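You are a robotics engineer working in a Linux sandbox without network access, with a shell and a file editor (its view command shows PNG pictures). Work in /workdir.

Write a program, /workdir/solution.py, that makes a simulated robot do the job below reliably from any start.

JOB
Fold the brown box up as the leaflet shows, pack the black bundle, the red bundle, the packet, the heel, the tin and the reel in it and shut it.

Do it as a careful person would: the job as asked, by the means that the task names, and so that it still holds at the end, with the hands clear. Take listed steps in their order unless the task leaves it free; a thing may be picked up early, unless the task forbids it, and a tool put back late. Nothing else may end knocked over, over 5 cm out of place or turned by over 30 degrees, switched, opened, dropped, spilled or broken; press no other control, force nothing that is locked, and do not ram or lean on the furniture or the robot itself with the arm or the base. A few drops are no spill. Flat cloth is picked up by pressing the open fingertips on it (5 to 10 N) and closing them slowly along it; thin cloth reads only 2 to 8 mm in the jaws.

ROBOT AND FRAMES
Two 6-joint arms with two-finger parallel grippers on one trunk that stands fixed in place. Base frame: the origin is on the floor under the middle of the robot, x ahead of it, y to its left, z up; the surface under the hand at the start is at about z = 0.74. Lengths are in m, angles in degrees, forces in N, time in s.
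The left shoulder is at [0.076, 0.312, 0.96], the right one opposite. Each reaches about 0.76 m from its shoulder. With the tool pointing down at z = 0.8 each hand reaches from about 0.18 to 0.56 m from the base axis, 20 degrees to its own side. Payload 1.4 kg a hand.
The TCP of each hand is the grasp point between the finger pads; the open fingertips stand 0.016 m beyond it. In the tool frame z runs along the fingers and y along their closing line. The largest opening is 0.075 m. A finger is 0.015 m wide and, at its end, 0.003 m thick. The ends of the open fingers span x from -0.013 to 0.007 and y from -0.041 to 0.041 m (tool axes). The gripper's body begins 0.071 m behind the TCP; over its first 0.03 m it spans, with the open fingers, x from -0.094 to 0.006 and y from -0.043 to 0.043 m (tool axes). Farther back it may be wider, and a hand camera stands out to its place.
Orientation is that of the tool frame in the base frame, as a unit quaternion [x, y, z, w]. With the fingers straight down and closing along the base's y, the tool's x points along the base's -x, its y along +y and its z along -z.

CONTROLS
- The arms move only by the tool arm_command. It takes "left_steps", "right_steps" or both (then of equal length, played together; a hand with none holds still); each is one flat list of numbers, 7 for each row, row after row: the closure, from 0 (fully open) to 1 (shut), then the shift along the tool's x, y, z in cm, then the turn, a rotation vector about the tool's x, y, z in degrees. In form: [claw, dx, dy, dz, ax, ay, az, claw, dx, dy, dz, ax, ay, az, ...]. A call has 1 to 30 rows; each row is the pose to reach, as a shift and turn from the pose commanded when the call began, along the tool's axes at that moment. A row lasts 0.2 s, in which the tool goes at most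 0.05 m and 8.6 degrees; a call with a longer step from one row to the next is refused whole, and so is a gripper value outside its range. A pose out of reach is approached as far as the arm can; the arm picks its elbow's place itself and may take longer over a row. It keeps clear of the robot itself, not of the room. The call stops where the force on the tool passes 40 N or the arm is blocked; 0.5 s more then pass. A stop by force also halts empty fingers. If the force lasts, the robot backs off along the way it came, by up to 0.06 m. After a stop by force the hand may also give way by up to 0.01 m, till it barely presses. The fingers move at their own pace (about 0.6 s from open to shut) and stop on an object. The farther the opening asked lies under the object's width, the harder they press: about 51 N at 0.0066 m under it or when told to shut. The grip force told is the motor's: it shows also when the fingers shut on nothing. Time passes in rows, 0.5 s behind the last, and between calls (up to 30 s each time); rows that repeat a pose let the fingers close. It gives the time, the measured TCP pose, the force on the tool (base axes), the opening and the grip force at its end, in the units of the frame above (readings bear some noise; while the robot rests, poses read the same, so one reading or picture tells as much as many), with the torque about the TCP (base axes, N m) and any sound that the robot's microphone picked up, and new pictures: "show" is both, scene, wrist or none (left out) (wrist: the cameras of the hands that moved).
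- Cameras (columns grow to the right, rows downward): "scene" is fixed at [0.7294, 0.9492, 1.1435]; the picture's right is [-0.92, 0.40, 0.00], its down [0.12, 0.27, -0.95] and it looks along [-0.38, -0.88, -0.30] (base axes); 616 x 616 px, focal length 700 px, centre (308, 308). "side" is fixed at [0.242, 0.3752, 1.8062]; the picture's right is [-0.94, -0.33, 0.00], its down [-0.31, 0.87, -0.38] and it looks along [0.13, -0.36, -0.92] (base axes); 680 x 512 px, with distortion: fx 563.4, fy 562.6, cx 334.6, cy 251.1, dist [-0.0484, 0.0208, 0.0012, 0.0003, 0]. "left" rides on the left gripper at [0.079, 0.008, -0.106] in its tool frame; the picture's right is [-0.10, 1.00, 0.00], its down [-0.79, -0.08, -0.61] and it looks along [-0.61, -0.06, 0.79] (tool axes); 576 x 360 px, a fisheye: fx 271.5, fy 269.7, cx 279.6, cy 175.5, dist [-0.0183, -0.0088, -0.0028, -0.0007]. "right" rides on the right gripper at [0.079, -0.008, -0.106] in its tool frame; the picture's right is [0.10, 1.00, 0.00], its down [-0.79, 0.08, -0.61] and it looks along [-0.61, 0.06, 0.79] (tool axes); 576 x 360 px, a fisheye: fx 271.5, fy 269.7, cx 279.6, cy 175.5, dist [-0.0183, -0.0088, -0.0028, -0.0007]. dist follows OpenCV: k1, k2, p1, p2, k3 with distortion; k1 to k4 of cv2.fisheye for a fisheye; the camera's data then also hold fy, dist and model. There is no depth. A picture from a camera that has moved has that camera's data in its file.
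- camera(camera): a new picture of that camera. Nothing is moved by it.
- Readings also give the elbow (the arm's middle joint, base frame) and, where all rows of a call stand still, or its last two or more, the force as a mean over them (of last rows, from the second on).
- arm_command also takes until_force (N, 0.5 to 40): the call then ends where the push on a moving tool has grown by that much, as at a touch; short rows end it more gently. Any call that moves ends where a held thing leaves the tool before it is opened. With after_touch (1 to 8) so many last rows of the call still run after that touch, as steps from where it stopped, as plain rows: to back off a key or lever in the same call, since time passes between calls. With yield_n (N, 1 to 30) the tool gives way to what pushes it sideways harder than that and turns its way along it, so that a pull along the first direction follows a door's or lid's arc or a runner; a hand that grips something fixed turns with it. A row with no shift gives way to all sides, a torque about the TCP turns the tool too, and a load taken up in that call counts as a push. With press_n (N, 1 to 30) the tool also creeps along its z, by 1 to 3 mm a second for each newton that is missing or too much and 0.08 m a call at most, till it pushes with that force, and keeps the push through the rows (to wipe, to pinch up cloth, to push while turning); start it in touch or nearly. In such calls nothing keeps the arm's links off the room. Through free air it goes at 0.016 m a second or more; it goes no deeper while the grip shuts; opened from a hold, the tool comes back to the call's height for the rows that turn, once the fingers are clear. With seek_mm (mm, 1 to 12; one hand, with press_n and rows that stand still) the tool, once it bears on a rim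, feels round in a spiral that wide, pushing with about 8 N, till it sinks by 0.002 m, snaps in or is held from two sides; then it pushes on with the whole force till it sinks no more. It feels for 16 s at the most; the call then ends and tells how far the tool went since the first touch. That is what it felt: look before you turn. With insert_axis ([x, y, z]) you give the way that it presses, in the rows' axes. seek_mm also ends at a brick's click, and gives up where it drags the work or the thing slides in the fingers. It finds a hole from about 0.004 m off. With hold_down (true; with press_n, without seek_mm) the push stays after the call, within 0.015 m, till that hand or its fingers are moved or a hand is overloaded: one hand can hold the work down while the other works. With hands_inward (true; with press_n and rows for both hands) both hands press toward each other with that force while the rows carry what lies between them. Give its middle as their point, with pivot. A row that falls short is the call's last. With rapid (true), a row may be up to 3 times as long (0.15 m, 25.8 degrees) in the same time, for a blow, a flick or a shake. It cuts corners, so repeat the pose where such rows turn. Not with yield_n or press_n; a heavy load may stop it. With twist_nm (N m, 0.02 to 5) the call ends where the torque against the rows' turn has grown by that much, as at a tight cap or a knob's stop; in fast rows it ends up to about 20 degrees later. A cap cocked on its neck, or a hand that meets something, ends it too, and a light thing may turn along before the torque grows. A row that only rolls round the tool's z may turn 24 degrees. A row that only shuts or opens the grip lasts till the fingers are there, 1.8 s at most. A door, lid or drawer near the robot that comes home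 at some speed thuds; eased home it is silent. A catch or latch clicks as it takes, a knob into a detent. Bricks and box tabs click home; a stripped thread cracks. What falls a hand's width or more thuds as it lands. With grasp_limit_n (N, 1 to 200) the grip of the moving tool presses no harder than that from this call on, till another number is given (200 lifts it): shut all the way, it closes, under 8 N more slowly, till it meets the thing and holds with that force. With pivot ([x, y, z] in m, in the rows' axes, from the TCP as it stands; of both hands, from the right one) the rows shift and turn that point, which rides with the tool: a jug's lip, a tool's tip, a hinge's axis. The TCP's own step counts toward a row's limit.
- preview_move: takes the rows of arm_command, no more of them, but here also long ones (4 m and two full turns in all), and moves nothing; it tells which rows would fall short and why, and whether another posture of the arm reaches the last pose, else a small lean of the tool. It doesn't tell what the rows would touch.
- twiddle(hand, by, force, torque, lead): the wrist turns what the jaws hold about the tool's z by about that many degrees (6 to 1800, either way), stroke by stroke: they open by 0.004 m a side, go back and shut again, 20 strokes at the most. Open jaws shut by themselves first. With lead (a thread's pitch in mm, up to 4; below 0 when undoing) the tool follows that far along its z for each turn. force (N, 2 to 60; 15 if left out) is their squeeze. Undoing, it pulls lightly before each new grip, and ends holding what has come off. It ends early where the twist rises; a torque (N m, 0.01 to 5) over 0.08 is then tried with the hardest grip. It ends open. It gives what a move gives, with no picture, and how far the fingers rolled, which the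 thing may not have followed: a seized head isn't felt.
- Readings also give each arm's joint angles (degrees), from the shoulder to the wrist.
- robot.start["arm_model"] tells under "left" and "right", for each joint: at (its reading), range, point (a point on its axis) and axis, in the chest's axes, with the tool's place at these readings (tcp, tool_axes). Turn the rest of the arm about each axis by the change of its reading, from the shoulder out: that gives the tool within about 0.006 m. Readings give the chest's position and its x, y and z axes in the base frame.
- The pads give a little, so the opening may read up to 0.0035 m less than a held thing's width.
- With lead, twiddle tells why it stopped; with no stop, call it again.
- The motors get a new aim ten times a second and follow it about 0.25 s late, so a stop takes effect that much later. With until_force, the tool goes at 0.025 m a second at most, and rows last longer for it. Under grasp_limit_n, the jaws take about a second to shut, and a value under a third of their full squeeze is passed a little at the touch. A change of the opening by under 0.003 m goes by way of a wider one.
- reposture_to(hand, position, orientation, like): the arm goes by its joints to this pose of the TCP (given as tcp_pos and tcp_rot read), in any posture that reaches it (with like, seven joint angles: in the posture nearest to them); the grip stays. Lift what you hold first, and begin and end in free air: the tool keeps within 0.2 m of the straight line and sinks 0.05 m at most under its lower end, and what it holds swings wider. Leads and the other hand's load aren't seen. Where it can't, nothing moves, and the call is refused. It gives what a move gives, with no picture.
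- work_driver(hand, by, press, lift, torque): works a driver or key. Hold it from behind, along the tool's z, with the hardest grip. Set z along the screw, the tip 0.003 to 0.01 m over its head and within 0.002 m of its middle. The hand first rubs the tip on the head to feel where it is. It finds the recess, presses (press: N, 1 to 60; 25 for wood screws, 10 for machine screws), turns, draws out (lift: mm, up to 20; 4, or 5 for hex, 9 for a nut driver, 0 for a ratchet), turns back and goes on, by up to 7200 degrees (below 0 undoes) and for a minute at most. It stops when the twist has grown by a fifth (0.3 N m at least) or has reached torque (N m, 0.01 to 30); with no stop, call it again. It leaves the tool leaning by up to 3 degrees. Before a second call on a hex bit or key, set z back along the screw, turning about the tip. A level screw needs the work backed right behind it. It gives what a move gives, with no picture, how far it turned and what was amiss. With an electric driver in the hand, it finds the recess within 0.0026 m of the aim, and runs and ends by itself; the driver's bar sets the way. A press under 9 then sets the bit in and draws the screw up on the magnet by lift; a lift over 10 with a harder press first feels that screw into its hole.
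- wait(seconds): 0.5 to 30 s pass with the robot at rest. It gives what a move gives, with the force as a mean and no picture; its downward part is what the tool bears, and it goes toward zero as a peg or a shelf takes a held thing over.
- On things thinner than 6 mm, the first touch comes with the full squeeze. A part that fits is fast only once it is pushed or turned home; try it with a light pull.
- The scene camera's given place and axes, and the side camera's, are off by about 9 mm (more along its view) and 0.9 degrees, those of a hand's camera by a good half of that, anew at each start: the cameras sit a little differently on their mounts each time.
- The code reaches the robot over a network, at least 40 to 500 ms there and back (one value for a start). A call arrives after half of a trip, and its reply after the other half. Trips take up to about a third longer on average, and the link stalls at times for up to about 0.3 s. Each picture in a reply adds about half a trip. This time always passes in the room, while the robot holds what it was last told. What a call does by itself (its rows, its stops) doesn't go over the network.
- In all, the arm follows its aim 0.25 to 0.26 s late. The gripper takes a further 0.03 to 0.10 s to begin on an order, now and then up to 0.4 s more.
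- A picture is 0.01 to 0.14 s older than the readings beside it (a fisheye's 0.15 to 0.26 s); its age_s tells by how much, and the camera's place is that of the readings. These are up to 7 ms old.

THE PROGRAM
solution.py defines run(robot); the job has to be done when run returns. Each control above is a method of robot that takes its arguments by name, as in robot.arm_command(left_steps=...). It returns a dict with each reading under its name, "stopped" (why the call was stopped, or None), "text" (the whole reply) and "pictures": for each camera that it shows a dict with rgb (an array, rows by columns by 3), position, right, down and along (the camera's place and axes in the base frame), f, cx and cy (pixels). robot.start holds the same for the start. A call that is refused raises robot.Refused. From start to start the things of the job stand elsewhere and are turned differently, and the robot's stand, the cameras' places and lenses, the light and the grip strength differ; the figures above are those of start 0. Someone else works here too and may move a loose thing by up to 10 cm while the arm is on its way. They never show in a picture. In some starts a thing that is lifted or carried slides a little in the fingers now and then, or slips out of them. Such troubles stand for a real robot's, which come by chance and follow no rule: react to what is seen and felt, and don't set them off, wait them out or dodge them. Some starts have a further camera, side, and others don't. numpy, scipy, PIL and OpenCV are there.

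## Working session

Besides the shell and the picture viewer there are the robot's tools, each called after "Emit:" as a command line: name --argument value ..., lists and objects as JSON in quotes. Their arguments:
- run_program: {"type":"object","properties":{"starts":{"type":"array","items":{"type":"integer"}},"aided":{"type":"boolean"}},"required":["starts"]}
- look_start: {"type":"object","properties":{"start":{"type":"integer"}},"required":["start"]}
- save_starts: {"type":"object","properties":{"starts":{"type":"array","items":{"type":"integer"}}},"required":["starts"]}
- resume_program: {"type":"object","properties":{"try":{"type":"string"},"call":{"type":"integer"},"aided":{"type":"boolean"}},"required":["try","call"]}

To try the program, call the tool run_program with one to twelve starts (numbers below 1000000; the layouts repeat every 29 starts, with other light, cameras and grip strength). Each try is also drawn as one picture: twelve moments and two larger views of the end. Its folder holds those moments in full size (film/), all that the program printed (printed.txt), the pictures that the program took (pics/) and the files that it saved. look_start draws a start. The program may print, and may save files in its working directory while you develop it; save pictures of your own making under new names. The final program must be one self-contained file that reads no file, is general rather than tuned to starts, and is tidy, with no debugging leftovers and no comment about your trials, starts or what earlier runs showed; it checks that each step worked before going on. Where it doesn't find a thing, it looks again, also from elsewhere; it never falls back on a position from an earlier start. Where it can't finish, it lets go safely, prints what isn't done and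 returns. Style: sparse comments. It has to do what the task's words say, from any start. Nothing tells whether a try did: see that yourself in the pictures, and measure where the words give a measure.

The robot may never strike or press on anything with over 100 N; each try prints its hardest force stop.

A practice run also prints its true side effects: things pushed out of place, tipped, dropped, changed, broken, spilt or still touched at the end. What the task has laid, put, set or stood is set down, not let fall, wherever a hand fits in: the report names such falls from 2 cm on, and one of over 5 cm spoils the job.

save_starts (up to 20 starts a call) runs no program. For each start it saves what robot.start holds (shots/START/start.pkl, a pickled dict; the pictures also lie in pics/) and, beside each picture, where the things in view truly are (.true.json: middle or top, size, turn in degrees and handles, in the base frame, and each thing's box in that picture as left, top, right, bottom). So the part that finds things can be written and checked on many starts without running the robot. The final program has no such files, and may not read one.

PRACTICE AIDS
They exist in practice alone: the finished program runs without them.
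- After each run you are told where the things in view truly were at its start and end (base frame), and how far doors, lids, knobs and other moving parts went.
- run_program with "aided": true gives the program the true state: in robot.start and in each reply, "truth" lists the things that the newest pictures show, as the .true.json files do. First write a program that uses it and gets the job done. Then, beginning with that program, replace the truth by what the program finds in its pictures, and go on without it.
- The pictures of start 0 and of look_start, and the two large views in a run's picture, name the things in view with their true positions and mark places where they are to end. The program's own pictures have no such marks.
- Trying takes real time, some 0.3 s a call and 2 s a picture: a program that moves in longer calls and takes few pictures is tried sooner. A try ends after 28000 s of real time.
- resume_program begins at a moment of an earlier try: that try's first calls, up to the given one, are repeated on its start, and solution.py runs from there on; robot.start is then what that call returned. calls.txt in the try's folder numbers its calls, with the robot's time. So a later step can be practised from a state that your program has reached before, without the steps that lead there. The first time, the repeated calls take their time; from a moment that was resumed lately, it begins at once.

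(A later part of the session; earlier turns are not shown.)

Emit:
run_program --starts '[3,5,8,9,7,19,1,13,40,51]' --aided true

```text
start 3: the program ran to its end; ended at 937 s after 488 calls; force stops 1, the hardest at 40 N; side effects: none; picture: runs/089_start3/film.png
truly, at the start (base frame, m): brown box middle [0.411, 0.011, 0.741], turned -93.0 degrees; black bundle middle [0.309, 0.258, 0.75], turned 128.0 degrees; brown box inside top [0.413, 0.011, 0.743], turned -93.0 degrees; red bundle middle [0.468, -0.204, 0.75], turned -97.0 degrees; packet middle [0.59, 0.291, 0.751], turned 161.0 degrees; heel middle [0.656, -0.191, 0.751], turned 92.0 degrees; tin middle [0.458, -0.277, 0.75], turned 123.0 degrees; reel middle [0.407, 0.279, 0.755], turned 87.0 degrees; yellow duster middle [0.373, -0.577, 0.74]; pink sock middle [0.64, -0.682, 0.743]; brown box left front ear middle [0.313, 0.147, 0.741], turned to -0.0 degrees (shut 90.0, open 0.0); brown box right side middle [0.404, -0.12, 0.741], turned to 0.0 degrees (shut 90.0, open 0.0); brown box right front ear middle [0.299, -0.114, 0.741], turned to -0.0 degrees (shut 90.0, open 0.0)
truly, at the end (base frame, m): brown box middle [0.375, 0.087, 0.741], turned -89.0 degrees; black bundle middle [0.304, 0.288, 0.75], turned 92.0 degrees; brown box inside top [0.376, 0.087, 0.743], turned -89.0 degrees; red bundle middle [0.468, -0.204, 0.75], turned -97.0 degrees; packet middle [0.59, 0.291, 0.751], turned 161.0 degrees; heel middle [0.656, -0.191, 0.751], turned 92.0 degrees; tin middle [0.458, -0.277, 0.75], turned 123.0 degrees; reel middle [0.481, 0.276, 0.755], turned 106.0 degrees; brown box left side middle [0.373, 0.196, 0.766], turned to 83.3 degrees (shut 90.0,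 open 0.0); brown box left front ear middle [0.294, 0.167, 0.769], turned to 82.0 degrees (shut 90.0, open 0.0); brown box inner wall middle [0.262, 0.086, 0.81], turned to 5.7 degrees (shut 90.0, open 0.0); brown box left back ear middle [0.446, 0.17, 0.769], turned to 96.3 degrees (shut 90.0, open 0.0); brown box wall top middle [0.264, 0.086, 0.783], turned to 28.9 degrees (shut 90.0, open 0.0); brown box front wall middle [0.28, 0.086, 0.761], turned to 51.1 degrees (shut 90.0, open 0.0); brown box right side middle [0.376, -0.022, 0.766], turned to 84.0 degrees (shut 90.0, open 0.0); brown box right front ear middle [0.296, 0.006, 0.769], turned to 82.5 degrees (shut 90.0, open 0.0)
truly, parts that move: brown box left front ear turns from 90 (shut) to 0 (open) degrees: -0 at the start, -47.4 to 151.3 on the way, 82 at the end; brown box right side turns from 90 (shut) to 0 (open) degrees: 0 at the start, 0 to 141.9 on the way, 84 at the end; brown box right front ear turns from 90 (shut) to 0 (open) degrees: -0 at the start, -16 to 150.1 on the way, 82.5 at the end; brown box left side turns from 90 (shut) to 0 (open) degrees: 0 at the start, -0.1 to 151.4 on the way, 83.3 at the end; brown box wall top turns from 90 (shut) to 0 (open) degrees: -0 at the start, -0 to 98 on the way, 28.9 at the end; brown box front wall turns from 90 (shut) to 0 (open) degrees: -0 at the start, -0 to 90.6 on the way, 51.1 at the end; brown box inner wall turns from 90 (shut) to 0 (open) degrees: -0 at the start, -4.4 to 37 on the way, 5.7 at the end; brown box right back ear turns from 90 (shut) to 0 (open) degrees: 0 at the start, -15.9 to 172 on the way, 101 at the end
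OOPS Failed('the front wall is not locked') ['stages:2253', 'fold:2043', 'ensure:1993']
calls 488 pics 166 real 1039 cpu 139 start 05:26:52

start 5: the program ran to its end; ended at 827 s after 416 calls; force stops 0; side effects: none; picture: runs/089_start5/film.png
truly, at the start (base frame, m): brown box middle [0.436, 0.003, 0.741], turned -88.0 degrees; black bundle middle [0.379, 0.231, 0.75], turned 108.0 degrees; brown box inside top [0.437, 0.003, 0.743], turned -88.0 degrees; red bundle middle [0.507, -0.283, 0.75], turned -92.0 degrees; packet middle [0.653, 0.272, 0.751], turned 150.0 degrees; heel middle [0.398, -0.201, 0.751], turned 15.0 degrees; tin middle [0.621, -0.209, 0.75], turned 122.0 degrees; reel middle [0.538, 0.238, 0.755], turned -24.0 degrees; yellow duster middle [0.373, -0.626, 0.74]; grey heel lift middle [0.642, 0.68, 0.744], turned -94.0 degrees; brown box right front ear middle [0.335, -0.131, 0.741], turned to -0.0 degrees (shut 90.0, open 0.0); orange heel lift middle [0.641, 0.765, 0.744], turned -83.0 degrees
truly, at the end (base frame, m): brown box middle [0.39, -0.02, 0.742], turned -91.0 degrees; black bundle middle [0.386, 0.241, 0.75], turned 90.0 degrees; brown box inside top [0.391, -0.02, 0.743], turned -91.0 degrees; red bundle middle [0.507, -0.283, 0.75], turned -92.0 degrees; packet middle [0.653, 0.272, 0.751], turned 150.0 degrees; heel middle [0.301, -0.22, 0.751], turned -18.0 degrees; tin middle [0.621, -0.209, 0.75], turned 122.0 degrees; reel middle [0.538, 0.238, 0.755], turned -24.0 degrees; brown box right side middle [0.387, -0.127, 0.766], turned to 87.3 degrees (shut 90.0, open 0.0); brown box right front ear middle [0.309, -0.096, 0.767], turned to 85.1 degrees (shut 90.0, open 0.0); brown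 box inner wall middle [0.276, -0.017, 0.81], turned to 1.1 degrees (shut 90.0, open 0.0); brown box left side middle [0.392, 0.089, 0.766], turned to 84.4 degrees (shut 90.0, open 0.0); brown box left front ear middle [0.313, 0.062, 0.769], turned to 83.5 degrees (shut 90.0, open 0.0); brown box right back ear middle [0.459, -0.102, 0.767], turned to 98.9 degrees (shut 90.0, open 0.0); brown box wall top middle [0.279, -0.017, 0.783], turned to 32.0 degrees (shut 90.0, open 0.0); brown box front wall middle [0.295, -0.017, 0.761], turned to 50.7 degrees (shut 90.0, open 0.0)
truly, parts that move: brown box right front ear turns from 90 (shut) to 0 (open) degrees: -0 at the start, -27.9 to 150.8 on the way, 85.1 at the end; brown box left front ear turns from 90 (shut) to 0 (open) degrees: -0 at the start, -42.5 to 155.6 on the way, 83.5 at the end; brown box left side turns from 90 (shut) to 0 (open) degrees: 0 at the start, 0 to 150.2 on the way, 84.4 at the end; brown box right side turns from 90 (shut) to 0 (open) degrees: 0 at the start, 0 to 146.7 on the way, 87.3 at the end; brown box wall top turns from 90 (shut) to 0 (open) degrees: -0 at the start, -0 to 94 on the way, 32 at the end; brown box inner wall turns from 90 (shut) to 0 (open) degrees: -0 at the start, -3.4 to 13.3 on the way, 1.1 at the end; brown box front wall turns from 90 (shut) to 0 (open) degrees: -0 at the start, -0.2 to 90.6 on the way, 50.7 at the end; brown box left back ear turns from 90 (shut) to 0 (open) degrees: 0 at the start, -42.5 to 170.8 on the way, 98.4 at the end
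OOPS Failed('the front wall is not locked') ['stages:2253', 'fold:2043', 'ensure:1993']
calls 416 pics 153 real 933 cpu 129 start 05:26:56

start 8: the program ran to its end; ended at 2113 s after 945 calls; force stops 0; side effects: heel was let fall 5 cm into its place; picture: runs/089_start8/film.png
truly, at the start (base frame, m): brown box middle [0.443, 0.048, 0.741], turned -100.0 degrees; black bundle middle [0.405, 0.285, 0.75], turned -174.0 degrees; brown box inside top [0.444, 0.048, 0.743], turned -100.0 degrees; red bundle middle [0.336, -0.185, 0.75], turned -158.0 degrees; packet middle [0.651, 0.292, 0.751], turned -171.0 degrees; heel middle [0.562, -0.177, 0.751], turned 20.0 degrees; tin middle [0.492, -0.254, 0.75], turned -101.0 degrees; reel middle [0.29, 0.241, 0.755], turned -53.0 degrees; brown box right front ear middle [0.317, -0.063, 0.741], turned to -0.0 degrees (shut 90.0, open 0.0); brown box right side middle [0.421, -0.081, 0.741], turned to 0.0 degrees (shut 90.0, open 0.0); brown box front wall middle [0.34, 0.066, 0.741], turned to -0.0 degrees (shut 90.0, open 0.0); brown box wall top middle [0.313, 0.07, 0.741], turned to -0.0 degrees (shut 90.0, open 0.0); brown box inner wall middle [0.286, 0.075, 0.741], turned to -0.0 degrees (shut 90.0, open 0.0); brown box right back ear middle [0.523, -0.098, 0.741], turned to 0.0 degrees (shut 90.0, open 0.0); brown box back wall middle [0.545, 0.031, 0.741], turned to -0.0 degrees (shut 90.0, open 0.0); brown box left front ear middle [0.361, 0.195, 0.741], turned to -0.0 degrees (shut 90.0, open 0.0)
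truly, at the end (base frame, m): brown box middle [0.358, 0.012, 0.741], turned -42.0 degrees; black bundle middle [0.342, 0.024, 0.753], turned -40.0 degrees; brown box inside top [0.359, 0.013, 0.743], turned -42.0 degrees; red bundle middle [0.375, 0.001, 0.753], turned 137.0 degrees; packet middle [0.303, 0.036, 0.772], turned 57.0 degrees; heel middle [0.403, -0.047, 0.768], turned -38.0 degrees; tin middle [0.422, -0.014, 0.753], turned 15.0 degrees; reel middle [0.266, 0.023, 0.76], turned 48.0 degrees; brown box left lid wing middle [0.394, 0.203, 0.828], turned to 90.9 degrees (shut 90.0, open 0.0); brown box lid flap middle [0.506, 0.175, 0.882], turned to 73.5 degrees (shut 90.0, open 0.0); brown box lid middle [0.477, 0.143, 0.812], turned to 22.9 degrees (shut 90.0, open 0.0); brown box left back ear middle [0.347, 0.119, 0.767], turned to 98.4 degrees (shut 90.0, open 0.0); brown box right front ear middle [0.364, -0.096, 0.766], turned to 89.6 degrees (shut 90.0, open 0.0); brown box wall top middle [0.307, -0.044, 0.791], turned to 79.4 degrees (shut 90.0, open 0.0); brown box left side middle [0.279, 0.084, 0.766], turned to 88.8 degrees (shut 90.0, open 0.0); brown box front wall middle [0.305, -0.047, 0.766], turned to 89.5 degrees (shut 90.0, open 0.0)
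truly, parts that move: brown box right front ear turns from 90 (shut) to 0 (open) degrees: -0 at the start, -15.7 to 148.6 on the way, 89.6 at the end; brown box right side turns from 90 (shut) to 0 (open) degrees: 0 at the start, -0.1 to 141.9 on the way, 89.4 at the end; brown box front wall turns from 90 (shut) to 0 (open) degrees: -0 at the start, -0 to 90.6 on the way, 89.5 at the end; brown box wall top turns from 90 (shut) to 0 (open) degrees: -0 at the start, -0 to 98.5 on the way, 79.4 at the end; brown box inner wall turns from 90 (shut) to 0 (open) degrees: -0 at the start, -0 to 110.1 on the way, 99.7 at the end; brown box right back ear turns from 90 (shut) to 0 (open) degrees: 0 at the start, -15.7 to 169 on the way, 94 at the end; brown box back wall turns from 90 (shut) to 0 (open) degrees: -0 at the start, -0.4 to 38.6 on the way, 21.9 at the end; brown box left front ear turns from 90 (shut) to 0 (open) degrees: -0 at the start, -68.9 to 149.2 on the way, 89.6 at the end
OOPS Failed('these are not in the box: packet') ['stages:2254', 'fill:2066']
calls 945 pics 367 real 1874 cpu 195 start 05:26:56

start 9: the program ran to its end; ended at 1554 s after 758 calls; force stops 1, the hardest at 40 N; side effects: fb tacks was dropped, not set down; picture: runs/089_start9/film.png
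truly, at the start (base frame, m): brown box middle [0.355, -0.056, 0.741], turned -94.0 degrees; black bundle middle [0.336, 0.173, 0.75], turned 136.0 degrees; brown box inside top [0.357, -0.057, 0.743], turned -94.0 degrees; red bundle middle [0.378, -0.323, 0.75], turned 112.0 degrees; packet middle [0.484, 0.18, 0.751], turned -13.0 degrees; heel middle [0.636, -0.261, 0.751], turned -64.0 degrees; tin middle [0.271, -0.297, 0.75], turned -88.0 degrees; reel middle [0.588, 0.133, 0.755], turned 116.0 degrees; brown box right front ear middle [0.24, -0.179, 0.741], turned to -0.0 degrees (shut 90.0, open 0.0); brown box right side middle [0.345, -0.187, 0.741], turned to 0.0 degrees (shut 90.0, open 0.0); brown box front wall middle [0.252, -0.048, 0.741], turned to -0.0 degrees (shut 90.0, open 0.0); brown box wall top middle [0.224, -0.046, 0.741], turned to -0.0 degrees (shut 90.0, open 0.0); brown box inner wall middle [0.196, -0.044, 0.741], turned to -0.0 degrees (shut 90.0, open 0.0); brown box right back ear middle [0.448, -0.195, 0.741], turned to 0.0 degrees (shut 90.0, open 0.0); brown box back wall middle [0.458, -0.064, 0.741], turned to -0.0 degrees (shut 90.0, open 0.0); brown box left front ear middle [0.26, 0.082, 0.741], turned to -0.0 degrees (shut 90.0, open 0.0)
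truly, at the end (base frame, m): brown box middle [0.399, -0.013, 0.741], turned -68.0 degrees; black bundle middle [0.389, 0.01, 0.753], turned 111.0 degrees; brown box inside top [0.4, -0.013, 0.743], turned -68.0 degrees; red bundle middle [0.391, -0.037, 0.753], turned 111.0 degrees; packet middle [0.346, 0.059, 0.763], turned 21.0 degrees; heel middle [0.396, -0.085, 0.754], turned 22.0 degrees; tin middle [0.455, -0.058, 0.753], turned -6.0 degrees; reel middle [0.405, 0.062, 0.758], turned 68.0 degrees; brown box left lid wing middle [0.428, 0.109, 0.851], turned to 90.8 degrees (shut 90.0, open 0.0); brown box right front ear middle [0.358, -0.114, 0.767], turned to 89.6 degrees (shut 90.0, open 0.0); brown box right lid wing middle [0.506, -0.079, 0.851], turned to 90.6 degrees (shut 90.0, open 0.0); brown box lid flap middle [0.451, 0.008, 0.922], turned to 82.7 degrees (shut 90.0, open 0.0); brown box right side middle [0.439, -0.112, 0.766], turned to 88.8 degrees (shut 90.0, open 0.0); brown box wall top middle [0.328, -0.042, 0.791], turned to 81.6 degrees (shut 90.0, open 0.0); brown box left side middle [0.358, 0.086, 0.766], turned to 89.3 degrees (shut 90.0, open 0.0); brown box left back ear middle [0.439, 0.089, 0.766], turned to 89.4 degrees (shut 90.0, open 0.0)
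truly, parts that move: brown box right front ear turns from 90 (shut) to 0 (open) degrees: -0 at the start, -20.1 to 146.8 on the way, 89.6 at the end; brown box right side turns from 90 (shut) to 0 (open) degrees: 0 at the start, 0 to 143.3 on the way, 88.8 at the end; brown box front wall turns from 90 (shut) to 0 (open) degrees: -0 at the start, -0 to 90.6 on the way, 89.5 at the end; brown box wall top turns from 90 (shut) to 0 (open) degrees: -0 at the start, -0 to 98.5 on the way, 81.6 at the end; brown box inner wall turns from 90 (shut) to 0 (open) degrees: -0 at the start, -0 to 110.1 on the way, 97.5 at the end; brown box right back ear turns from 90 (shut) to 0 (open) degrees: 0 at the start, -20.1 to 166.1 on the way, 88.3 at the end; brown box back wall turns from 90 (shut) to 0 (open) degrees: -0 at the start, -0.8 to 90.6 on the way, 87.2 at the end; brown box left front ear turns from 90 (shut) to 0 (open) degrees: -0 at the start, -33.9 to 149.5 on the way, 89.6 at the end
END ok back=nan lid=nan flap=83
calls 758 pics 262 real 1512 cpu 172 start 05:27:18

start 7: the program ran to its end; ended at 1443 s after 746 calls; force stops 3, the hardest at 40 N; side effects: none; picture: runs/089_start7/film.png
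truly, at the start (base frame, m): brown box middle [0.41, -0.048, 0.741], turned -116.0 degrees; black bundle middle [0.661, 0.072, 0.75], turned -74.0 degrees; brown box inside top [0.412, -0.049, 0.743], turned -116.0 degrees; red bundle middle [0.295, -0.308, 0.75], turned -157.0 degrees; packet middle [0.394, 0.188, 0.751], turned -21.0 degrees; heel middle [0.389, -0.306, 0.751], turned -108.0 degrees; tin middle [0.665, -0.325, 0.75], turned 37.0 degrees; reel middle [0.206, 0.162, 0.755], turned -60.0 degrees; brown box inner wall middle [0.267, 0.02, 0.741], turned to -0.0 degrees (shut 90.0, open 0.0); brown box right side middle [0.353, -0.167, 0.741], turned to 0.0 degrees (shut 90.0, open 0.0); brown box wall top middle [0.291, 0.008, 0.741], turned to -0.0 degrees (shut 90.0, open 0.0); brown box front wall middle [0.316, -0.004, 0.741], turned to -0.0 degrees (shut 90.0, open 0.0); brown box right back ear middle [0.447, -0.211, 0.741], turned to 0.0 degrees (shut 90.0, open 0.0); brown box right front ear middle [0.259, -0.121, 0.741], turned to -0.0 degrees (shut 90.0, open 0.0); brown box left front ear middle [0.372, 0.115, 0.741], turned to -0.0 degrees (shut 90.0, open 0.0); brown box left side middle [0.467, 0.07, 0.741], turned to 0.0 degrees (shut 90.0, open 0.0)
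truly, at the end (base frame, m): brown box middle [0.391, -0.015, 0.741], turned -68.0 degrees; black bundle middle [0.386, 0.012, 0.753], turned -68.0 degrees; brown box inside top [0.392, -0.015, 0.743], turned -68.0 degrees; red bundle middle [0.397, -0.033, 0.753], turned -68.0 degrees; heel middle [0.387, -0.09, 0.754], turned 22.0 degrees; tin middle [0.443, -0.066, 0.753], turned 131.0 degrees; reel middle [0.398, 0.062, 0.758], turned -66.0 degrees; brown box right front ear middle [0.349, -0.115, 0.766], turned to 89.6 degrees (shut 90.0, open 0.0); brown box right side middle [0.43, -0.114, 0.766], turned to 90.3 degrees (shut 90.0, open 0.0); brown box right lid wing middle [0.433, -0.108, 0.768], turned to 90.7 degrees (shut 90.0, open 0.0); brown box wall top middle [0.32, -0.043, 0.791], turned to 82.6 degrees (shut 90.0, open 0.0); brown box left side middle [0.351, 0.084, 0.766], turned to 89.7 degrees (shut 90.0, open 0.0); brown box left lid wing middle [0.357, 0.081, 0.768], turned to 90.9 degrees (shut 90.0, open 0.0); brown box left back ear middle [0.432, 0.087, 0.766], turned to 89.4 degrees (shut 90.0, open 0.0); brown box front wall middle [0.317, -0.045, 0.766], turned to 89.5 degrees (shut 90.0, open 0.0); brown box inner wall middle [0.324, -0.042, 0.767], turned to 96.4 degrees (shut 90.0, open 0.0)
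truly, parts that move: brown box inner wall turns from 90 (shut) to 0 (open) degrees: -0 at the start, -0 to 110.2 on the way, 96.4 at the end; brown box right side turns from 90 (shut) to 0 (open) degrees: 0 at the start, 0 to 142.5 on the way, 90.3 at the end; brown box wall top turns from 90 (shut) to 0 (open) degrees: -0 at the start, -0 to 98.4 on the way, 82.6 at the end; brown box front wall turns from 90 (shut) to 0 (open) degrees: -0 at the start, -0.1 to 90.6 on the way, 89.5 at the end; brown box right back ear turns from 90 (shut) to 0 (open) degrees: 0 at the start, -17.7 to 171.1 on the way, 85.9 at the end; brown box right front ear turns from 90 (shut) to 0 (open) degrees: -0 at the start, -17.7 to 151 on the way, 89.6 at the end; brown box left front ear turns from 90 (shut) to 0 (open) degrees: -0 at the start, -68.7 to 151.5 on the way, 89.6 at the end; brown box left side turns from 90 (shut) to 0 (open) degrees: 0 at the start, 0 to 157.7 on the way, 89.7 at the end
END ok back=nan lid=nan flap=nan
calls 746 pics 235 real 1467 cpu 152 start 05:27:21

start 19: the program ran to its end; ended at 1350 s after 648 calls; force stops 1, the hardest at 40 N; side effects: none; picture: runs/089_start19/film.png
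truly, at the start (base frame, m): brown box middle [0.377, -0.077, 0.741], turned -73.0 degrees; black bundle middle [0.255, 0.158, 0.75], turned 124.0 degrees; brown box inside top [0.378, -0.077, 0.743], turned -73.0 degrees; red bundle middle [0.264, -0.337, 0.75], turned 143.0 degrees; packet middle [0.587, 0.159, 0.751], turned -19.0 degrees; heel middle [0.612, -0.233, 0.751], turned -81.0 degrees; tin middle [0.554, -0.32, 0.75], turned 46.0 degrees; reel middle [0.39, 0.211, 0.755], turned -130.0 degrees; brown box left front ear middle [0.238, 0.018, 0.741], turned to -0.0 degrees (shut 90.0, open 0.0); brown box left side middle [0.339, 0.048, 0.741], turned to 0.0 degrees (shut 90.0, open 0.0); brown box right front ear middle [0.314, -0.233, 0.741], turned to -0.0 degrees (shut 90.0, open 0.0); brown box front wall middle [0.277, -0.107, 0.741], turned to -0.0 degrees (shut 90.0, open 0.0); brown box right side middle [0.414, -0.203, 0.741], turned to 0.0 degrees (shut 90.0, open 0.0); brown box left back ear middle [0.438, 0.078, 0.741], turned to 0.0 degrees (shut 90.0, open 0.0); brown box wall top middle [0.251, -0.115, 0.741], turned to -0.0 degrees (shut 90.0, open 0.0); brown box inner wall middle [0.224, -0.123, 0.741], turned to -0.0 degrees (shut 90.0, open 0.0)
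truly, at the end (base frame, m): brown box middle [0.387, -0.02, 0.741], turned -69.0 degrees; black bundle middle [0.37, -0.008, 0.753], turned 114.0 degrees; brown box inside top [0.388, -0.019, 0.743], turned -69.0 degrees; red bundle middle [0.397, -0.037, 0.76], turned 114.0 degrees; packet middle [0.337, 0.035, 0.754], turned 21.0 degrees; heel middle [0.386, -0.096, 0.754], turned 21.0 degrees; tin middle [0.444, -0.067, 0.753], turned 136.0 degrees; brown box right side middle [0.425, -0.119, 0.766], turned to 89.7 degrees (shut 90.0, open 0.0); brown box right lid wing middle [0.428, -0.113, 0.768], turned to 90.0 degrees (shut 90.0, open 0.0); brown box wall top middle [0.316, -0.048, 0.791], turned to 80.8 degrees (shut 90.0, open 0.0); brown box left side middle [0.348, 0.079, 0.766], turned to 89.7 degrees (shut 90.0, open 0.0); brown box left lid wing middle [0.354, 0.077, 0.768], turned to 90.7 degrees (shut 90.0, open 0.0); brown box left back ear middle [0.429, 0.081, 0.766], turned to 89.4 degrees (shut 90.0, open 0.0); brown box front wall middle [0.313, -0.049, 0.766], turned to 89.5 degrees (shut 90.0, open 0.0); brown box inner wall middle [0.319, -0.046, 0.768], turned to 98.3 degrees (shut 90.0, open 0.0); brown box lid flap middle [0.323, -0.044, 0.764], turned to 84.8 degrees (shut 90.0, open 0.0)
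truly, parts that move: brown box left front ear turns from 90 (shut) to 0 (open) degrees: -0 at the start, -70.4 to 152.9 on the way, 89.6 at the end; brown box left side turns from 90 (shut) to 0 (open) degrees: 0 at the start, 0 to 158.3 on the way, 89.7 at the end; brown box right front ear turns from 90 (shut) to 0 (open) degrees: -0 at the start, -13.2 to 149.5 on the way, 89.6 at the end; brown box front wall turns from 90 (shut) to 0 (open) degrees: -0 at the start, -0 to 90.6 on the way, 89.5 at the end; brown box right side turns from 90 (shut) to 0 (open) degrees: 0 at the start, 0 to 140.9 on the way, 89.7 at the end; brown box left back ear turns from 90 (shut) to 0 (open) degrees: 0 at the start, -70.4 to 167.8 on the way, 89.4 at the end; brown box wall top turns from 90 (shut) to 0 (open) degrees: -0 at the start, -0 to 97.7 on the way, 80.8 at the end; brown box inner wall turns from 90 (shut) to 0 (open) degrees: -0 at the start, -0 to 108.1 on the way, 98.3 at the end
END ok back=nan lid=nan flap=85
calls 648 pics 207 real 1365 cpu 151 start 05:26:53

start 1: the program ran to its end; ended at 1453 s after 669 calls; force stops 1, the hardest at 40 N; side effects: none; picture: runs/089_start1/film.png
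truly, at the start (base frame, m): brown box middle [0.348, -0.038, 0.741], turned -92.0 degrees; black bundle middle [0.369, 0.207, 0.75], turned -24.0 degrees; brown box inside top [0.35, -0.038, 0.743], turned -92.0 degrees; red bundle middle [0.331, -0.277, 0.75], turned -60.0 degrees; packet middle [0.477, 0.202, 0.751], turned 97.0 degrees; heel middle [0.486, -0.264, 0.751], turned 123.0 degrees; tin middle [0.668, -0.215, 0.75], turned 133.0 degrees; reel middle [0.226, 0.195, 0.755], turned -160.0 degrees; brown box right side middle [0.343, -0.169, 0.741], turned to 0.0 degrees (shut 90.0, open 0.0); brown box left side middle [0.353, 0.093, 0.741], turned to 0.0 degrees (shut 90.0, open 0.0); brown box left front ear middle [0.248, 0.097, 0.741], turned to -0.0 degrees (shut 90.0, open 0.0); brown box right back ear middle [0.446, -0.173, 0.741], turned to 0.0 degrees (shut 90.0, open 0.0); brown box right front ear middle [0.238, -0.165, 0.741], turned to -0.0 degrees (shut 90.0, open 0.0); brown box left back ear middle [0.456, 0.089, 0.741], turned to 0.0 degrees (shut 90.0, open 0.0); brown box back wall middle [0.452, -0.042, 0.741], turned to -0.0 degrees (shut 90.0, open 0.0); brown box front wall middle [0.244, -0.034, 0.741], turned to -0.0 degrees (shut 90.0, open 0.0)
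truly, at the end (base frame, m): brown box middle [0.391, -0.017, 0.741], turned -68.0 degrees; black bundle middle [0.378, 0.005, 0.753], turned -64.0 degrees; brown box inside top [0.393, -0.016, 0.743], turned -68.0 degrees; packet middle [0.342, 0.039, 0.754], turned -157.0 degrees; tin middle [0.439, -0.065, 0.753], turned -135.0 degrees; reel middle [0.396, 0.058, 0.758], turned 152.0 degrees; brown box right front ear middle [0.35, -0.117, 0.766], turned to 89.6 degrees (shut 90.0, open 0.0); brown box left side middle [0.35, 0.082, 0.766], turned to 89.7 degrees (shut 90.0, open 0.0); brown box left lid wing middle [0.357, 0.079, 0.768], turned to 90.8 degrees (shut 90.0, open 0.0); brown box wall top middle [0.321, -0.046, 0.791], turned to 79.8 degrees (shut 90.0, open 0.0); brown box right side middle [0.432, -0.115, 0.766], turned to 89.7 degrees (shut 90.0, open 0.0); brown box right lid wing middle [0.434, -0.109, 0.768], turned to 90.5 degrees (shut 90.0, open 0.0); brown box left back ear middle [0.431, 0.085, 0.766], turned to 89.6 degrees (shut 90.0, open 0.0); brown box front wall middle [0.318, -0.047, 0.766], turned to 89.5 degrees (shut 90.0, open 0.0); brown box inner wall middle [0.324, -0.044, 0.768], turned to 99.2 degrees (shut 90.0, open 0.0); brown box lid flap middle [0.329, -0.042, 0.764], turned to 84.8 degrees (shut 90.0, open 0.0)
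truly, parts that move: brown box right side turns from 90 (shut) to 0 (open) degrees: 0 at the start, 0 to 144.5 on the way, 89.7 at the end; brown box left side turns from 90 (shut) to 0 (open) degrees: 0 at the start, 0 to 148.3 on the way, 89.7 at the end; brown box left front ear turns from 90 (shut) to 0 (open) degrees: -0 at the start, -35.1 to 149.9 on the way, 89.6 at the end; brown box right back ear turns from 90 (shut) to 0 (open) degrees: 0 at the start, -23.3 to 164.8 on the way, 90.9 at the end; brown box right front ear turns from 90 (shut) to 0 (open) degrees: -0 at the start, -23.4 to 147.7 on the way, 89.6 at the end; brown box left back ear turns from 90 (shut) to 0 (open) degrees: 0 at the start, -35.1 to 172 on the way, 89.6 at the end; brown box back wall turns from 90 (shut) to 0 (open) degrees: -0 at the start, -0.8 to 90.5 on the way, 87.2 at the end; brown box front wall turns from 90 (shut) to 0 (open) degrees: -0 at the start, -0 to 90.6 on the way, 89.5 at the end
END ok back=nan lid=nan flap=85
calls 669 pics 219 real 1396 cpu 152 start 05:27:24

start 13: the program ran to its end; ended at 1401 s after 646 calls; force stops 0; side effects: none; picture: runs/089_start13/film.png
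truly, at the start (base frame, m): brown box middle [0.316, 0.055, 0.741], turned -98.0 degrees; black bundle middle [0.276, 0.274, 0.75], turned -156.0 degrees; brown box inside top [0.318, 0.054, 0.743], turned -98.0 degrees; red bundle middle [0.614, -0.212, 0.75], turned 37.0 degrees; packet middle [0.55, 0.284, 0.751], turned 4.0 degrees; heel middle [0.493, -0.164, 0.751], turned -13.0 degrees; tin middle [0.34, -0.16, 0.75], turned 156.0 degrees; reel middle [0.508, 0.22, 0.755], turned -61.0 degrees; yellow duster middle [0.273, -0.577, 0.74]; pink sock middle [0.54, -0.682, 0.743]; brown box left front ear middle [0.231, 0.2, 0.741], turned to -0.0 degrees (shut 90.0, open 0.0); brown box left side middle [0.335, 0.184, 0.741], turned to 0.0 degrees (shut 90.0, open 0.0)
truly, at the end (base frame, m): brown box middle [0.392, 0.0, 0.741], turned -68.0 degrees; black bundle middle [0.385, 0.024, 0.753], turned -67.0 degrees; brown box inside top [0.394, 0.0, 0.743], turned -68.0 degrees; red bundle middle [0.403, -0.018, 0.753], turned 110.0 degrees; packet middle [0.348, 0.055, 0.754], turned 23.0 degrees; heel middle [0.388, -0.079, 0.754], turned 16.0 degrees; tin middle [0.449, -0.049, 0.753], turned -62.0 degrees; reel middle [0.398, 0.072, 0.758], turned -111.0 degrees; brown box right front ear middle [0.35, -0.1, 0.766], turned to 89.6 degrees (shut 90.0, open 0.0); brown box left lid wing middle [0.359, 0.097, 0.768], turned to 88.4 degrees (shut 90.0, open 0.0); brown box left side middle [0.353, 0.099, 0.766], turned to 89.7 degrees (shut 90.0, open 0.0); brown box right side middle [0.432, -0.099, 0.766], turned to 89.9 degrees (shut 90.0, open 0.0); brown box right lid wing middle [0.434, -0.093, 0.768], turned to 89.8 degrees (shut 90.0, open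 0.0); brown box left back ear middle [0.433, 0.101, 0.766], turned to 89.4 degrees (shut 90.0, open 0.0); brown box wall top middle [0.322, -0.029, 0.791], turned to 82.0 degrees (shut 90.0, open 0.0); brown box left front ear middle [0.293, 0.043, 0.766], turned to 89.6 degrees (shut 90.0, open 0.0)
truly, parts that move: brown box left front ear turns from 90 (shut) to 0 (open) degrees: -0 at the start, -40 to 149.9 on the way, 89.6 at the end; brown box left side turns from 90 (shut) to 0 (open) degrees: 0 at the start, 0 to 149.5 on the way, 89.7 at the end; brown box left back ear turns from 90 (shut) to 0 (open) degrees: 0 at the start, -39.9 to 167 on the way, 89.4 at the end; brown box right side turns from 90 (shut) to 0 (open) degrees: 0 at the start, 0 to 140.7 on the way, 89.9 at the end; brown box right back ear turns from 90 (shut) to 0 (open) degrees: 0 at the start, -12.9 to 169.5 on the way, 87.2 at the end; brown box front wall turns from 90 (shut) to 0 (open) degrees: -0 at the start, -0 to 90.6 on the way, 89.5 at the end; brown box wall top turns from 90 (shut) to 0 (open) degrees: -0 at the start, -0 to 98.7 on the way, 82 at the end; brown box right front ear turns from 90 (shut) to 0 (open) degrees: -0 at the start, -12.9 to 150 on the way, 89.6 at the end
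END ok back=nan lid=nan flap=nan
calls 646 pics 211 real 1370 cpu 148 start 05:27:43

start 40: the program ran to its end; ended at 1794 s after 889 calls; force stops 4, the hardest at 40 N; side effects: none; picture: runs/089_start40/film.png
truly, at the start (base frame, m): brown box middle [0.445, -0.01, 0.741], turned -90.0 degrees; black bundle middle [0.456, 0.185, 0.75], turned -95.0 degrees; brown box inside top [0.446, -0.01, 0.743], turned -90.0 degrees; red bundle middle [0.347, -0.236, 0.75], turned -147.0 degrees; packet middle [0.728, 0.161, 0.751], turned -18.0 degrees; heel middle [0.566, -0.228, 0.751], turned -13.0 degrees; tin middle [0.74, -0.229, 0.75], turned 52.0 degrees; reel middle [0.549, 0.257, 0.755], turned -16.0 degrees; yellow duster middle [0.423, -0.627, 0.74]; brown box left front ear middle [0.34, 0.122, 0.741], turned to -0.0 degrees (shut 90.0, open 0.0); brown box right front ear middle [0.339, -0.14, 0.741], turned to -0.0 degrees (shut 90.0, open 0.0); brown box left side middle [0.445, 0.121, 0.741], turned to 0.0 degrees (shut 90.0, open 0.0)
truly, at the end (base frame, m): brown box middle [0.394, -0.02, 0.741], turned -69.0 degrees; black bundle middle [0.388, -0.002, 0.753], turned -67.0 degrees; brown box inside top [0.396, -0.02, 0.743], turned -69.0 degrees; red bundle middle [0.403, -0.043, 0.753], turned -68.0 degrees; packet middle [0.347, 0.036, 0.754], turned 21.0 degrees; heel middle [0.392, -0.099, 0.754], turned 22.0 degrees; tin middle [0.445, -0.073, 0.753], turned 69.0 degrees; reel middle [0.401, 0.057, 0.758], turned -61.0 degrees; brown box right front ear middle [0.35, -0.12, 0.766], turned to 89.6 degrees (shut 90.0, open 0.0); brown box left side middle [0.357, 0.079, 0.766], turned to 89.7 degrees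 (shut 90.0, open 0.0); brown box left lid wing middle [0.363, 0.076, 0.768], turned to 91.0 degrees (shut 90.0, open 0.0); brown box right side middle [0.432, -0.12, 0.766], turned to 89.7 degrees (shut 90.0, open 0.0); brown box wall top middle [0.323, -0.047, 0.791], turned to 79.5 degrees (shut 90.0, open 0.0); brown box right lid wing middle [0.434, -0.114, 0.768], turned to 90.6 degrees (shut 90.0, open 0.0); brown box left back ear middle [0.437, 0.08, 0.766], turned to 89.9 degrees (shut 90.0, open 0.0); brown box front wall middle [0.32, -0.048, 0.766], turned to 89.5 degrees (shut 90.0, open 0.0)
truly, parts that move: brown box left front ear turns from 90 (shut) to 0 (open) degrees: -0 at the start, -49.4 to 151.1 on the way, 89.6 at the end; brown box right front ear turns from 90 (shut) to 0 (open) degrees: -0 at the start, -12.4 to 148.1 on the way, 89.6 at the end; brown box left side turns from 90 (shut) to 0 (open) degrees: 0 at the start, 0 to 152 on the way, 89.7 at the end; brown box right side turns from 90 (shut) to 0 (open) degrees: 0 at the start, 0 to 140.5 on the way, 89.7 at the end; brown box wall top turns from 90 (shut) to 0 (open) degrees: -0 at the start, -0 to 97.4 on the way, 79.5 at the end; brown box inner wall turns from 90 (shut) to 0 (open) degrees: -0 at the start, -0 to 110.3 on the way, 99.5 at the end; brown box front wall turns from 90 (shut) to 0 (open) degrees: -0 at the start, -0.1 to 90.8 on the way, 89.5 at the end; brown box right back ear turns from 90 (shut) to 0 (open) degrees: 0 at the start, -12.4 to 167 on the way, 90.3 at the end
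END ok back=nan lid=nan flap=nan
calls 889 pics 310 real 1643 cpu 184 start 05:27:47

start 51: the program ran to its end; ended at 1326 s after 645 calls; force stops 0; side effects: none; picture: runs/089_start51/film.png
truly, at the start (base frame, m): brown box middle [0.391, -0.047, 0.741], turned -94.0 degrees; black bundle middle [0.272, 0.169, 0.75], turned -15.0 degrees; brown box inside top [0.393, -0.047, 0.743], turned -94.0 degrees; red bundle middle [0.296, -0.266, 0.75], turned -85.0 degrees; packet middle [0.543, 0.166, 0.751], turned -111.0 degrees; heel middle [0.657, -0.324, 0.751], turned 26.0 degrees; tin middle [0.445, -0.31, 0.75], turned 157.0 degrees; reel middle [0.409, 0.185, 0.755], turned -126.0 degrees; brown box right side middle [0.382, -0.178, 0.741], turned to 0.0 degrees (shut 90.0, open 0.0); brown box right front ear middle [0.277, -0.17, 0.741], turned to -0.0 degrees (shut 90.0, open 0.0); brown box right back ear middle [0.485, -0.185, 0.741], turned to 0.0 degrees (shut 90.0, open 0.0); brown box front wall middle [0.288, -0.039, 0.741], turned to -0.0 degrees (shut 90.0, open 0.0); brown box wall top middle [0.26, -0.037, 0.741], turned to -0.0 degrees (shut 90.0, open 0.0); brown box inner wall middle [0.233, -0.035, 0.741], turned to -0.0 degrees (shut 90.0, open 0.0); brown box back wall middle [0.495, -0.054, 0.741], turned to -0.0 degrees (shut 90.0, open 0.0); brown box right lid wing middle [0.587, -0.182, 0.741], turned to 0.0 degrees (shut 90.0, open 0.0)
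truly, at the end (base frame, m): brown box middle [0.391, -0.022, 0.741], turned -68.0 degrees; black bundle middle [0.388, -0.004, 0.753], turned 116.0 degrees; brown box inside top [0.392, -0.021, 0.743], turned -68.0 degrees; red bundle middle [0.402, -0.046, 0.753], turned -69.0 degrees; packet middle [0.344, 0.034, 0.754], turned -158.0 degrees; heel middle [0.391, -0.094, 0.754], turned -160.0 degrees; tin middle [0.45, -0.08, 0.753], turned -113.0 degrees; reel middle [0.398, 0.053, 0.758], turned -155.0 degrees; brown box right front ear middle [0.349, -0.122, 0.766], turned to 89.6 degrees (shut 90.0, open 0.0); brown box right side middle [0.43, -0.121, 0.766], turned to 89.8 degrees (shut 90.0, open 0.0); brown box wall top middle [0.32, -0.05, 0.791], turned to 81.0 degrees (shut 90.0, open 0.0); brown box right lid wing middle [0.433, -0.115, 0.768], turned to 90.9 degrees (shut 90.0, open 0.0); brown box left side middle [0.351, 0.077, 0.766], turned to 89.8 degrees (shut 90.0, open 0.0); brown box left lid wing middle [0.357, 0.074, 0.768], turned to 90.7 degrees (shut 90.0, open 0.0); brown box left back ear middle [0.432, 0.08, 0.766], turned to 89.4 degrees (shut 90.0, open 0.0); brown box front wall middle [0.317, -0.051, 0.766], turned to 89.5 degrees (shut 90.0, open 0.0)
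truly, parts that move: brown box right side turns from 90 (shut) to 0 (open) degrees: 0 at the start, 0 to 143.4 on the way, 89.8 at the end; brown box right front ear turns from 90 (shut) to 0 (open) degrees: -0 at the start, -20.4 to 149 on the way, 89.6 at the end; brown box right back ear turns from 90 (shut) to 0 (open) degrees: 0 at the start, -20.4 to 163.3 on the way, 96.1 at the end; brown box front wall turns from 90 (shut) to 0 (open) degrees: -0 at the start, -0 to 90.6 on the way, 89.5 at the end; brown box wall top turns from 90 (shut) to 0 (open) degrees: -0 at the start, -0 to 98.1 on the way, 81 at the end; brown box inner wall turns from 90 (shut) to 0 (open) degrees: -0 at the start, -0 to 109.8 on the way, 98.1 at the end; brown box back wall turns from 90 (shut) to 0 (open) degrees: -0 at the start, -0.4 to 90.7 on the way, 87.4 at the end; brown box right lid wing turns from 90 (shut) to 0 (open) degrees: 0 at the start, 0 to 159 on the way, 90.9 at the end
END ok back=nan lid=nan flap=nan
calls 645 pics 207 real 1340 cpu 149 start 05:27:24
```

```bash
cd /workdir; F='s/top=[0-9]*([-+0-9?]*) //; s/[LR][fb]ear=[0-9]*([-+0-9?]*) *//g'; sed -n '/saved h/,$p' runs/089_start9/log.txt | grep -v "^     fol" | cut -c1-170 | sed "$F"
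```

```text
== saved h at call 368 t None
#371 look aim lr n145 s0.96 box err [-1, 1, 0] 0 inner=98(+5) 
#374 look aim lr n125 s0.95 box err [-2, 1, 0] -0 top=81(+4)
#374 take_front left g8.9/74.5 (357,-2) y4 t0 Lbear=97 back=26
#381 look ensure lr n167 s0.99 box err [-2, -1, 0] 0 
#389 pick left packet g39.7/74.5 (355,-17) y-24 t0 
  DROPPED packet 391
#391 !! set_down the left hand missed its grip (355,-17) y-24 t0 Lside=89 Lfear=90 Lbear=97 top=81 inner=98 front=90 back=25 Lwing=91
  RECOVER 391 the left hand missed its grip ['bring', 'set_down', 'check_grip']
#398 look bring lr n164 s0.98 box err [-2, 0, 0] 0 
#409 pick left packet g67.9/74.5 (355,-17) y-24 t0 
#418 drag left packet g0.0/74.5 (355,-17) y-24 t0 
#430 pick left packet g68.5/74.5 (355,-17) y-24 t0 
#440 drag left packet g0.0/74.5 (355,-17) y-24 t0 
#442 pick left packet g68.1/74.5 (355,-17) y-24 t0 
#444 drag left packet g0.2/74.5 (355,-17) y-24 t0 
#448 pick left packet g67.6/74.5 (355,-17) y-24 t0 
  packed packet in_box True seen [-9. 70.  0.] true (array([-20.,  87.,  23.]), 90)
#456 pick left black bundle g32.2/74.5 (355,-17) y-24 t0 
#459 look set_down lr n113 s0.95 box err [-3, 0, 0] 0 inner=98(+4) 
#462 set_down left black bundle g40.7/74.5 (355,-17) y-24 t0 
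#464 look pack lr n120 s0.96 box err [-3, -1, 0] 0 inner=98(+4) 
  packed black bundle in_box True seen [ 3. 24.  0.] true (array([ 1., 25., 13.]), 0)
#472 drag left reel g60.0/74.5 (355,-17) y-24 t0 
#480 pick left reel g32.7/74.5 (355,-17) y-24 t0 
#483 look set_down lr n128 s0.96 box err [-1, 1, 0] 0 inner=98(+4) 
#486 set_down left reel g41.7/74.5 (355,-17) y-24 t0 
#488 look pack lr n131 s0.98 box err [0, 2, 0] -0 inner=98(+5) 
  packed reel in_box True seen [33. 67. -0.] true (array([35., 67., 18.]), 0)
#493 look aim lr n152 s0.96 box err [-3, 1, 0] 0 inner=98(+4)
#496 look aim lr n128 s0.94 box err [-2, 0, 0] 1 
#496 take_front left g8.8/74.5 (352,-15) y-24 t0 Lbear=92 back=25
#503 look ensure lr n159 s0.94 box err [-1, 2, 0] 1 inner=98(+5)
#513 pick right red bundle g74.7/32.7 (398,-6) y26 t0 
  DROPPED red bundle 515
#515 !! set_down the right hand missed its grip (398,-6) y26 t0 top=82 inner=98 front=90 Rfear=90 Rside=89 Lfear=90 Rbear=97 Lside=89
  RECOVER 515 the right hand missed its grip ['bring', 'set_down', 'check_grip']
#522 look bring lr n155 s0.92 box err [-2, 1, 0] 1 inner=98(+5)
#545 pick right red bundle g74.7/29.8 (398,-6) y26 t0 
#548 look set_down lr n115 s0.87 box err [-2, 0, 0] 1 inner=98(+5)
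#551 set_down right red bundle g74.7/38.5 (398,-6) y26 t0 
#553 look pack lr n128 s0.90 box err [-1, 0, 0] 0 inner=98(+5)
  packed red bundle in_box True seen [-11. -17.   0.] true (array([-16., -20.,  13.]), 0)
#562 pick right tin g74.7/46.2 (398,-6) y26 t0 
  DROPPED tin 564
#564 !! set_down the right hand missed its grip (398,-6) y26 t0 Rside=89 Rbear=97 top=82 Rfear=90 inner=98 front=90 back=24 Lbear=92
  RECOVER 564 the right hand missed its grip ['bring', 'set_down', 'check_grip']
#571 look bring lr n160 s0.95 box err [-1, 1, 0] 1 inner=98(+5)
   OFF 590 right 27 mm 3.0 deg [ 39.4  54.5  66.7  56.3  92.7 -34.6] [ 0.4  0.6 -0.7]
   OFF 591 right 25 mm 2.6 deg [ 39.3  52.9  64.4  59.8  92.8 -33.7] [-0.4 -0.2 -1.6]
   OFF 592 right 25 mm 2.6 deg [ 39.2  51.3  58.2  67.8  92.8 -34.6] [ 0.6 -0.1 -0.5]
#592 pick right tin g74.7/47.9 (399,-6) y26 t0 
#595 look set_down lr n105 s0.85 box err [-2, 1, 0] 1 inner=98(+5) 
#603 set_down right tin g74.7/54.2 (399,-7) y26 t0 
#605 look pack lr n116 s0.92 box err [0, 0, 0] 0 inner=98(+5) 
  packed tin in_box True seen [ 24. -62.  -0.] true (array([ 22., -63.,  13.]), 0)
   OFF 615 right 25 mm 2.7 deg [ 6.2 59.2 50.8 67.5 93.3 -0.1] [-0.5 -0.5 -1.1]
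#615 drag right heel g74.7/0.1 (399,-7) y26 t0 
#617 pick right heel g74.7/74.9 (399,-7) y26 t0 
   OFF 625 right 26 mm 2.5 deg [ 6.4 59.2 51.  67.3 93.2 -1.1] [ 0.3 -0.3 -0.6]
#625 drag right heel g74.7/0.0 (399,-7) y26 t0 
#627 pick right heel g74.7/75.1 (399,-7) y26 t0 
   OFF 634 right 25 mm 2.7 deg [ 6.2 59.1 51.  67.4 93.3  0. ] [ 0.8 -0.6 -1.1]
#634 drag right heel g74.7/0.0 (399,-7) y26 t0 
#638 pick right heel g74.7/75.0 (399,-7) y26 t0 
#640 drag right heel g74.7/0.1 (399,-7) y26 t0 
#642 pick right heel g74.7/75.2 (399,-7) y26 t0 
  packed heel in_box False seen [  18. -296.   -0.] true (array([  15., -295.,   11.]), 0)
#654 look fill lr n159 s0.94 box err [-1, 2, 0] 1 inner=98(+5) 
   OFF 660 right 28 mm 2.7 deg [  7.4  70.   42.3  65.5  92.8 -16.3] [-0.8 -0.7 -1.5]
   OFF 661 right 29 mm 3.2 deg [  7.3  69.4  38.8  69.8  93.3 -15.8] [ 1.4  0.2 -0.3]
#662 pick right heel g74.7/48.7 (399,-7) y26 t0 
#665 look set_down lr n103 s0.87 box err [-2, 2, 0] 0 inner=98(+5) 
#668 set_down right heel g74.7/57.4 (397,-9) y25 t0 
#670 look pack lr n113 s0.89 box err [-1, 0, 0] 0 inner=98(+6) 
  packed heel in_box True seen [-25. -66.  -0.] true (array([-30., -66.,  14.]), 0)
#683 look fill lr n159 s0.94 box err [-3, 3, 0] 0 inner=98(+5) 
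== saved p at call 683 t None
#685 look shut lr n161 s0.95 box err [-4, 3, 0] 0 inner=98(+5) 
#689 look aim lr n71 s0.85 box err [0, 1, 0] 0 inner=98(+5) 
#708 lower_lid  g0.1/0.0 (399,-13) y22 t0 flap=74 lid=66
#710 look aim lr n67 s0.91 box err [3, 2, 0] 0 lid=66(-1) 
#713 look aim lr n66 s0.96 box err [2, 1, 0] 0 inner=98(+5) 
#716 look aim lr n70 s0.92 box err [2, 1, 0] 0 inner=98(+5) 
#719 look aim lr n69 s0.93 box err [3, 1, 0] 0 inner=98(+5) 
#727 look aim lr n68 s0.93 box err [0, -1, 0] -0 inner=98(+5) 
#727 bend_flap  g0.1/0.0 (399,-14) y22 t0 flap=110 lid=62
#741 tuck_flap  g0.1/0.0 (399,-13) y22 t0 lid=58 flap=83
#745 look shut lr n91 s0.66 box err [1, 0, 0] 1 flap=83(+7) 
#752    waited (399,-13) y22 t0 Rwing=91
#754    waited (399,-13) y22 t0 Rwing=91 flap=83 lid=51
#754 press_lid  g74.4/0.0 (399,-13) y22 t0 flap=83 lid=51
#757 look ensure lr n115 s0.69 box err [0, 0, 0] 1 flap=83(+8) 
END ok back=nan lid=nan flap=83
calls 758 pics 262 real 1512 cpu 172 start 05:27:18
```

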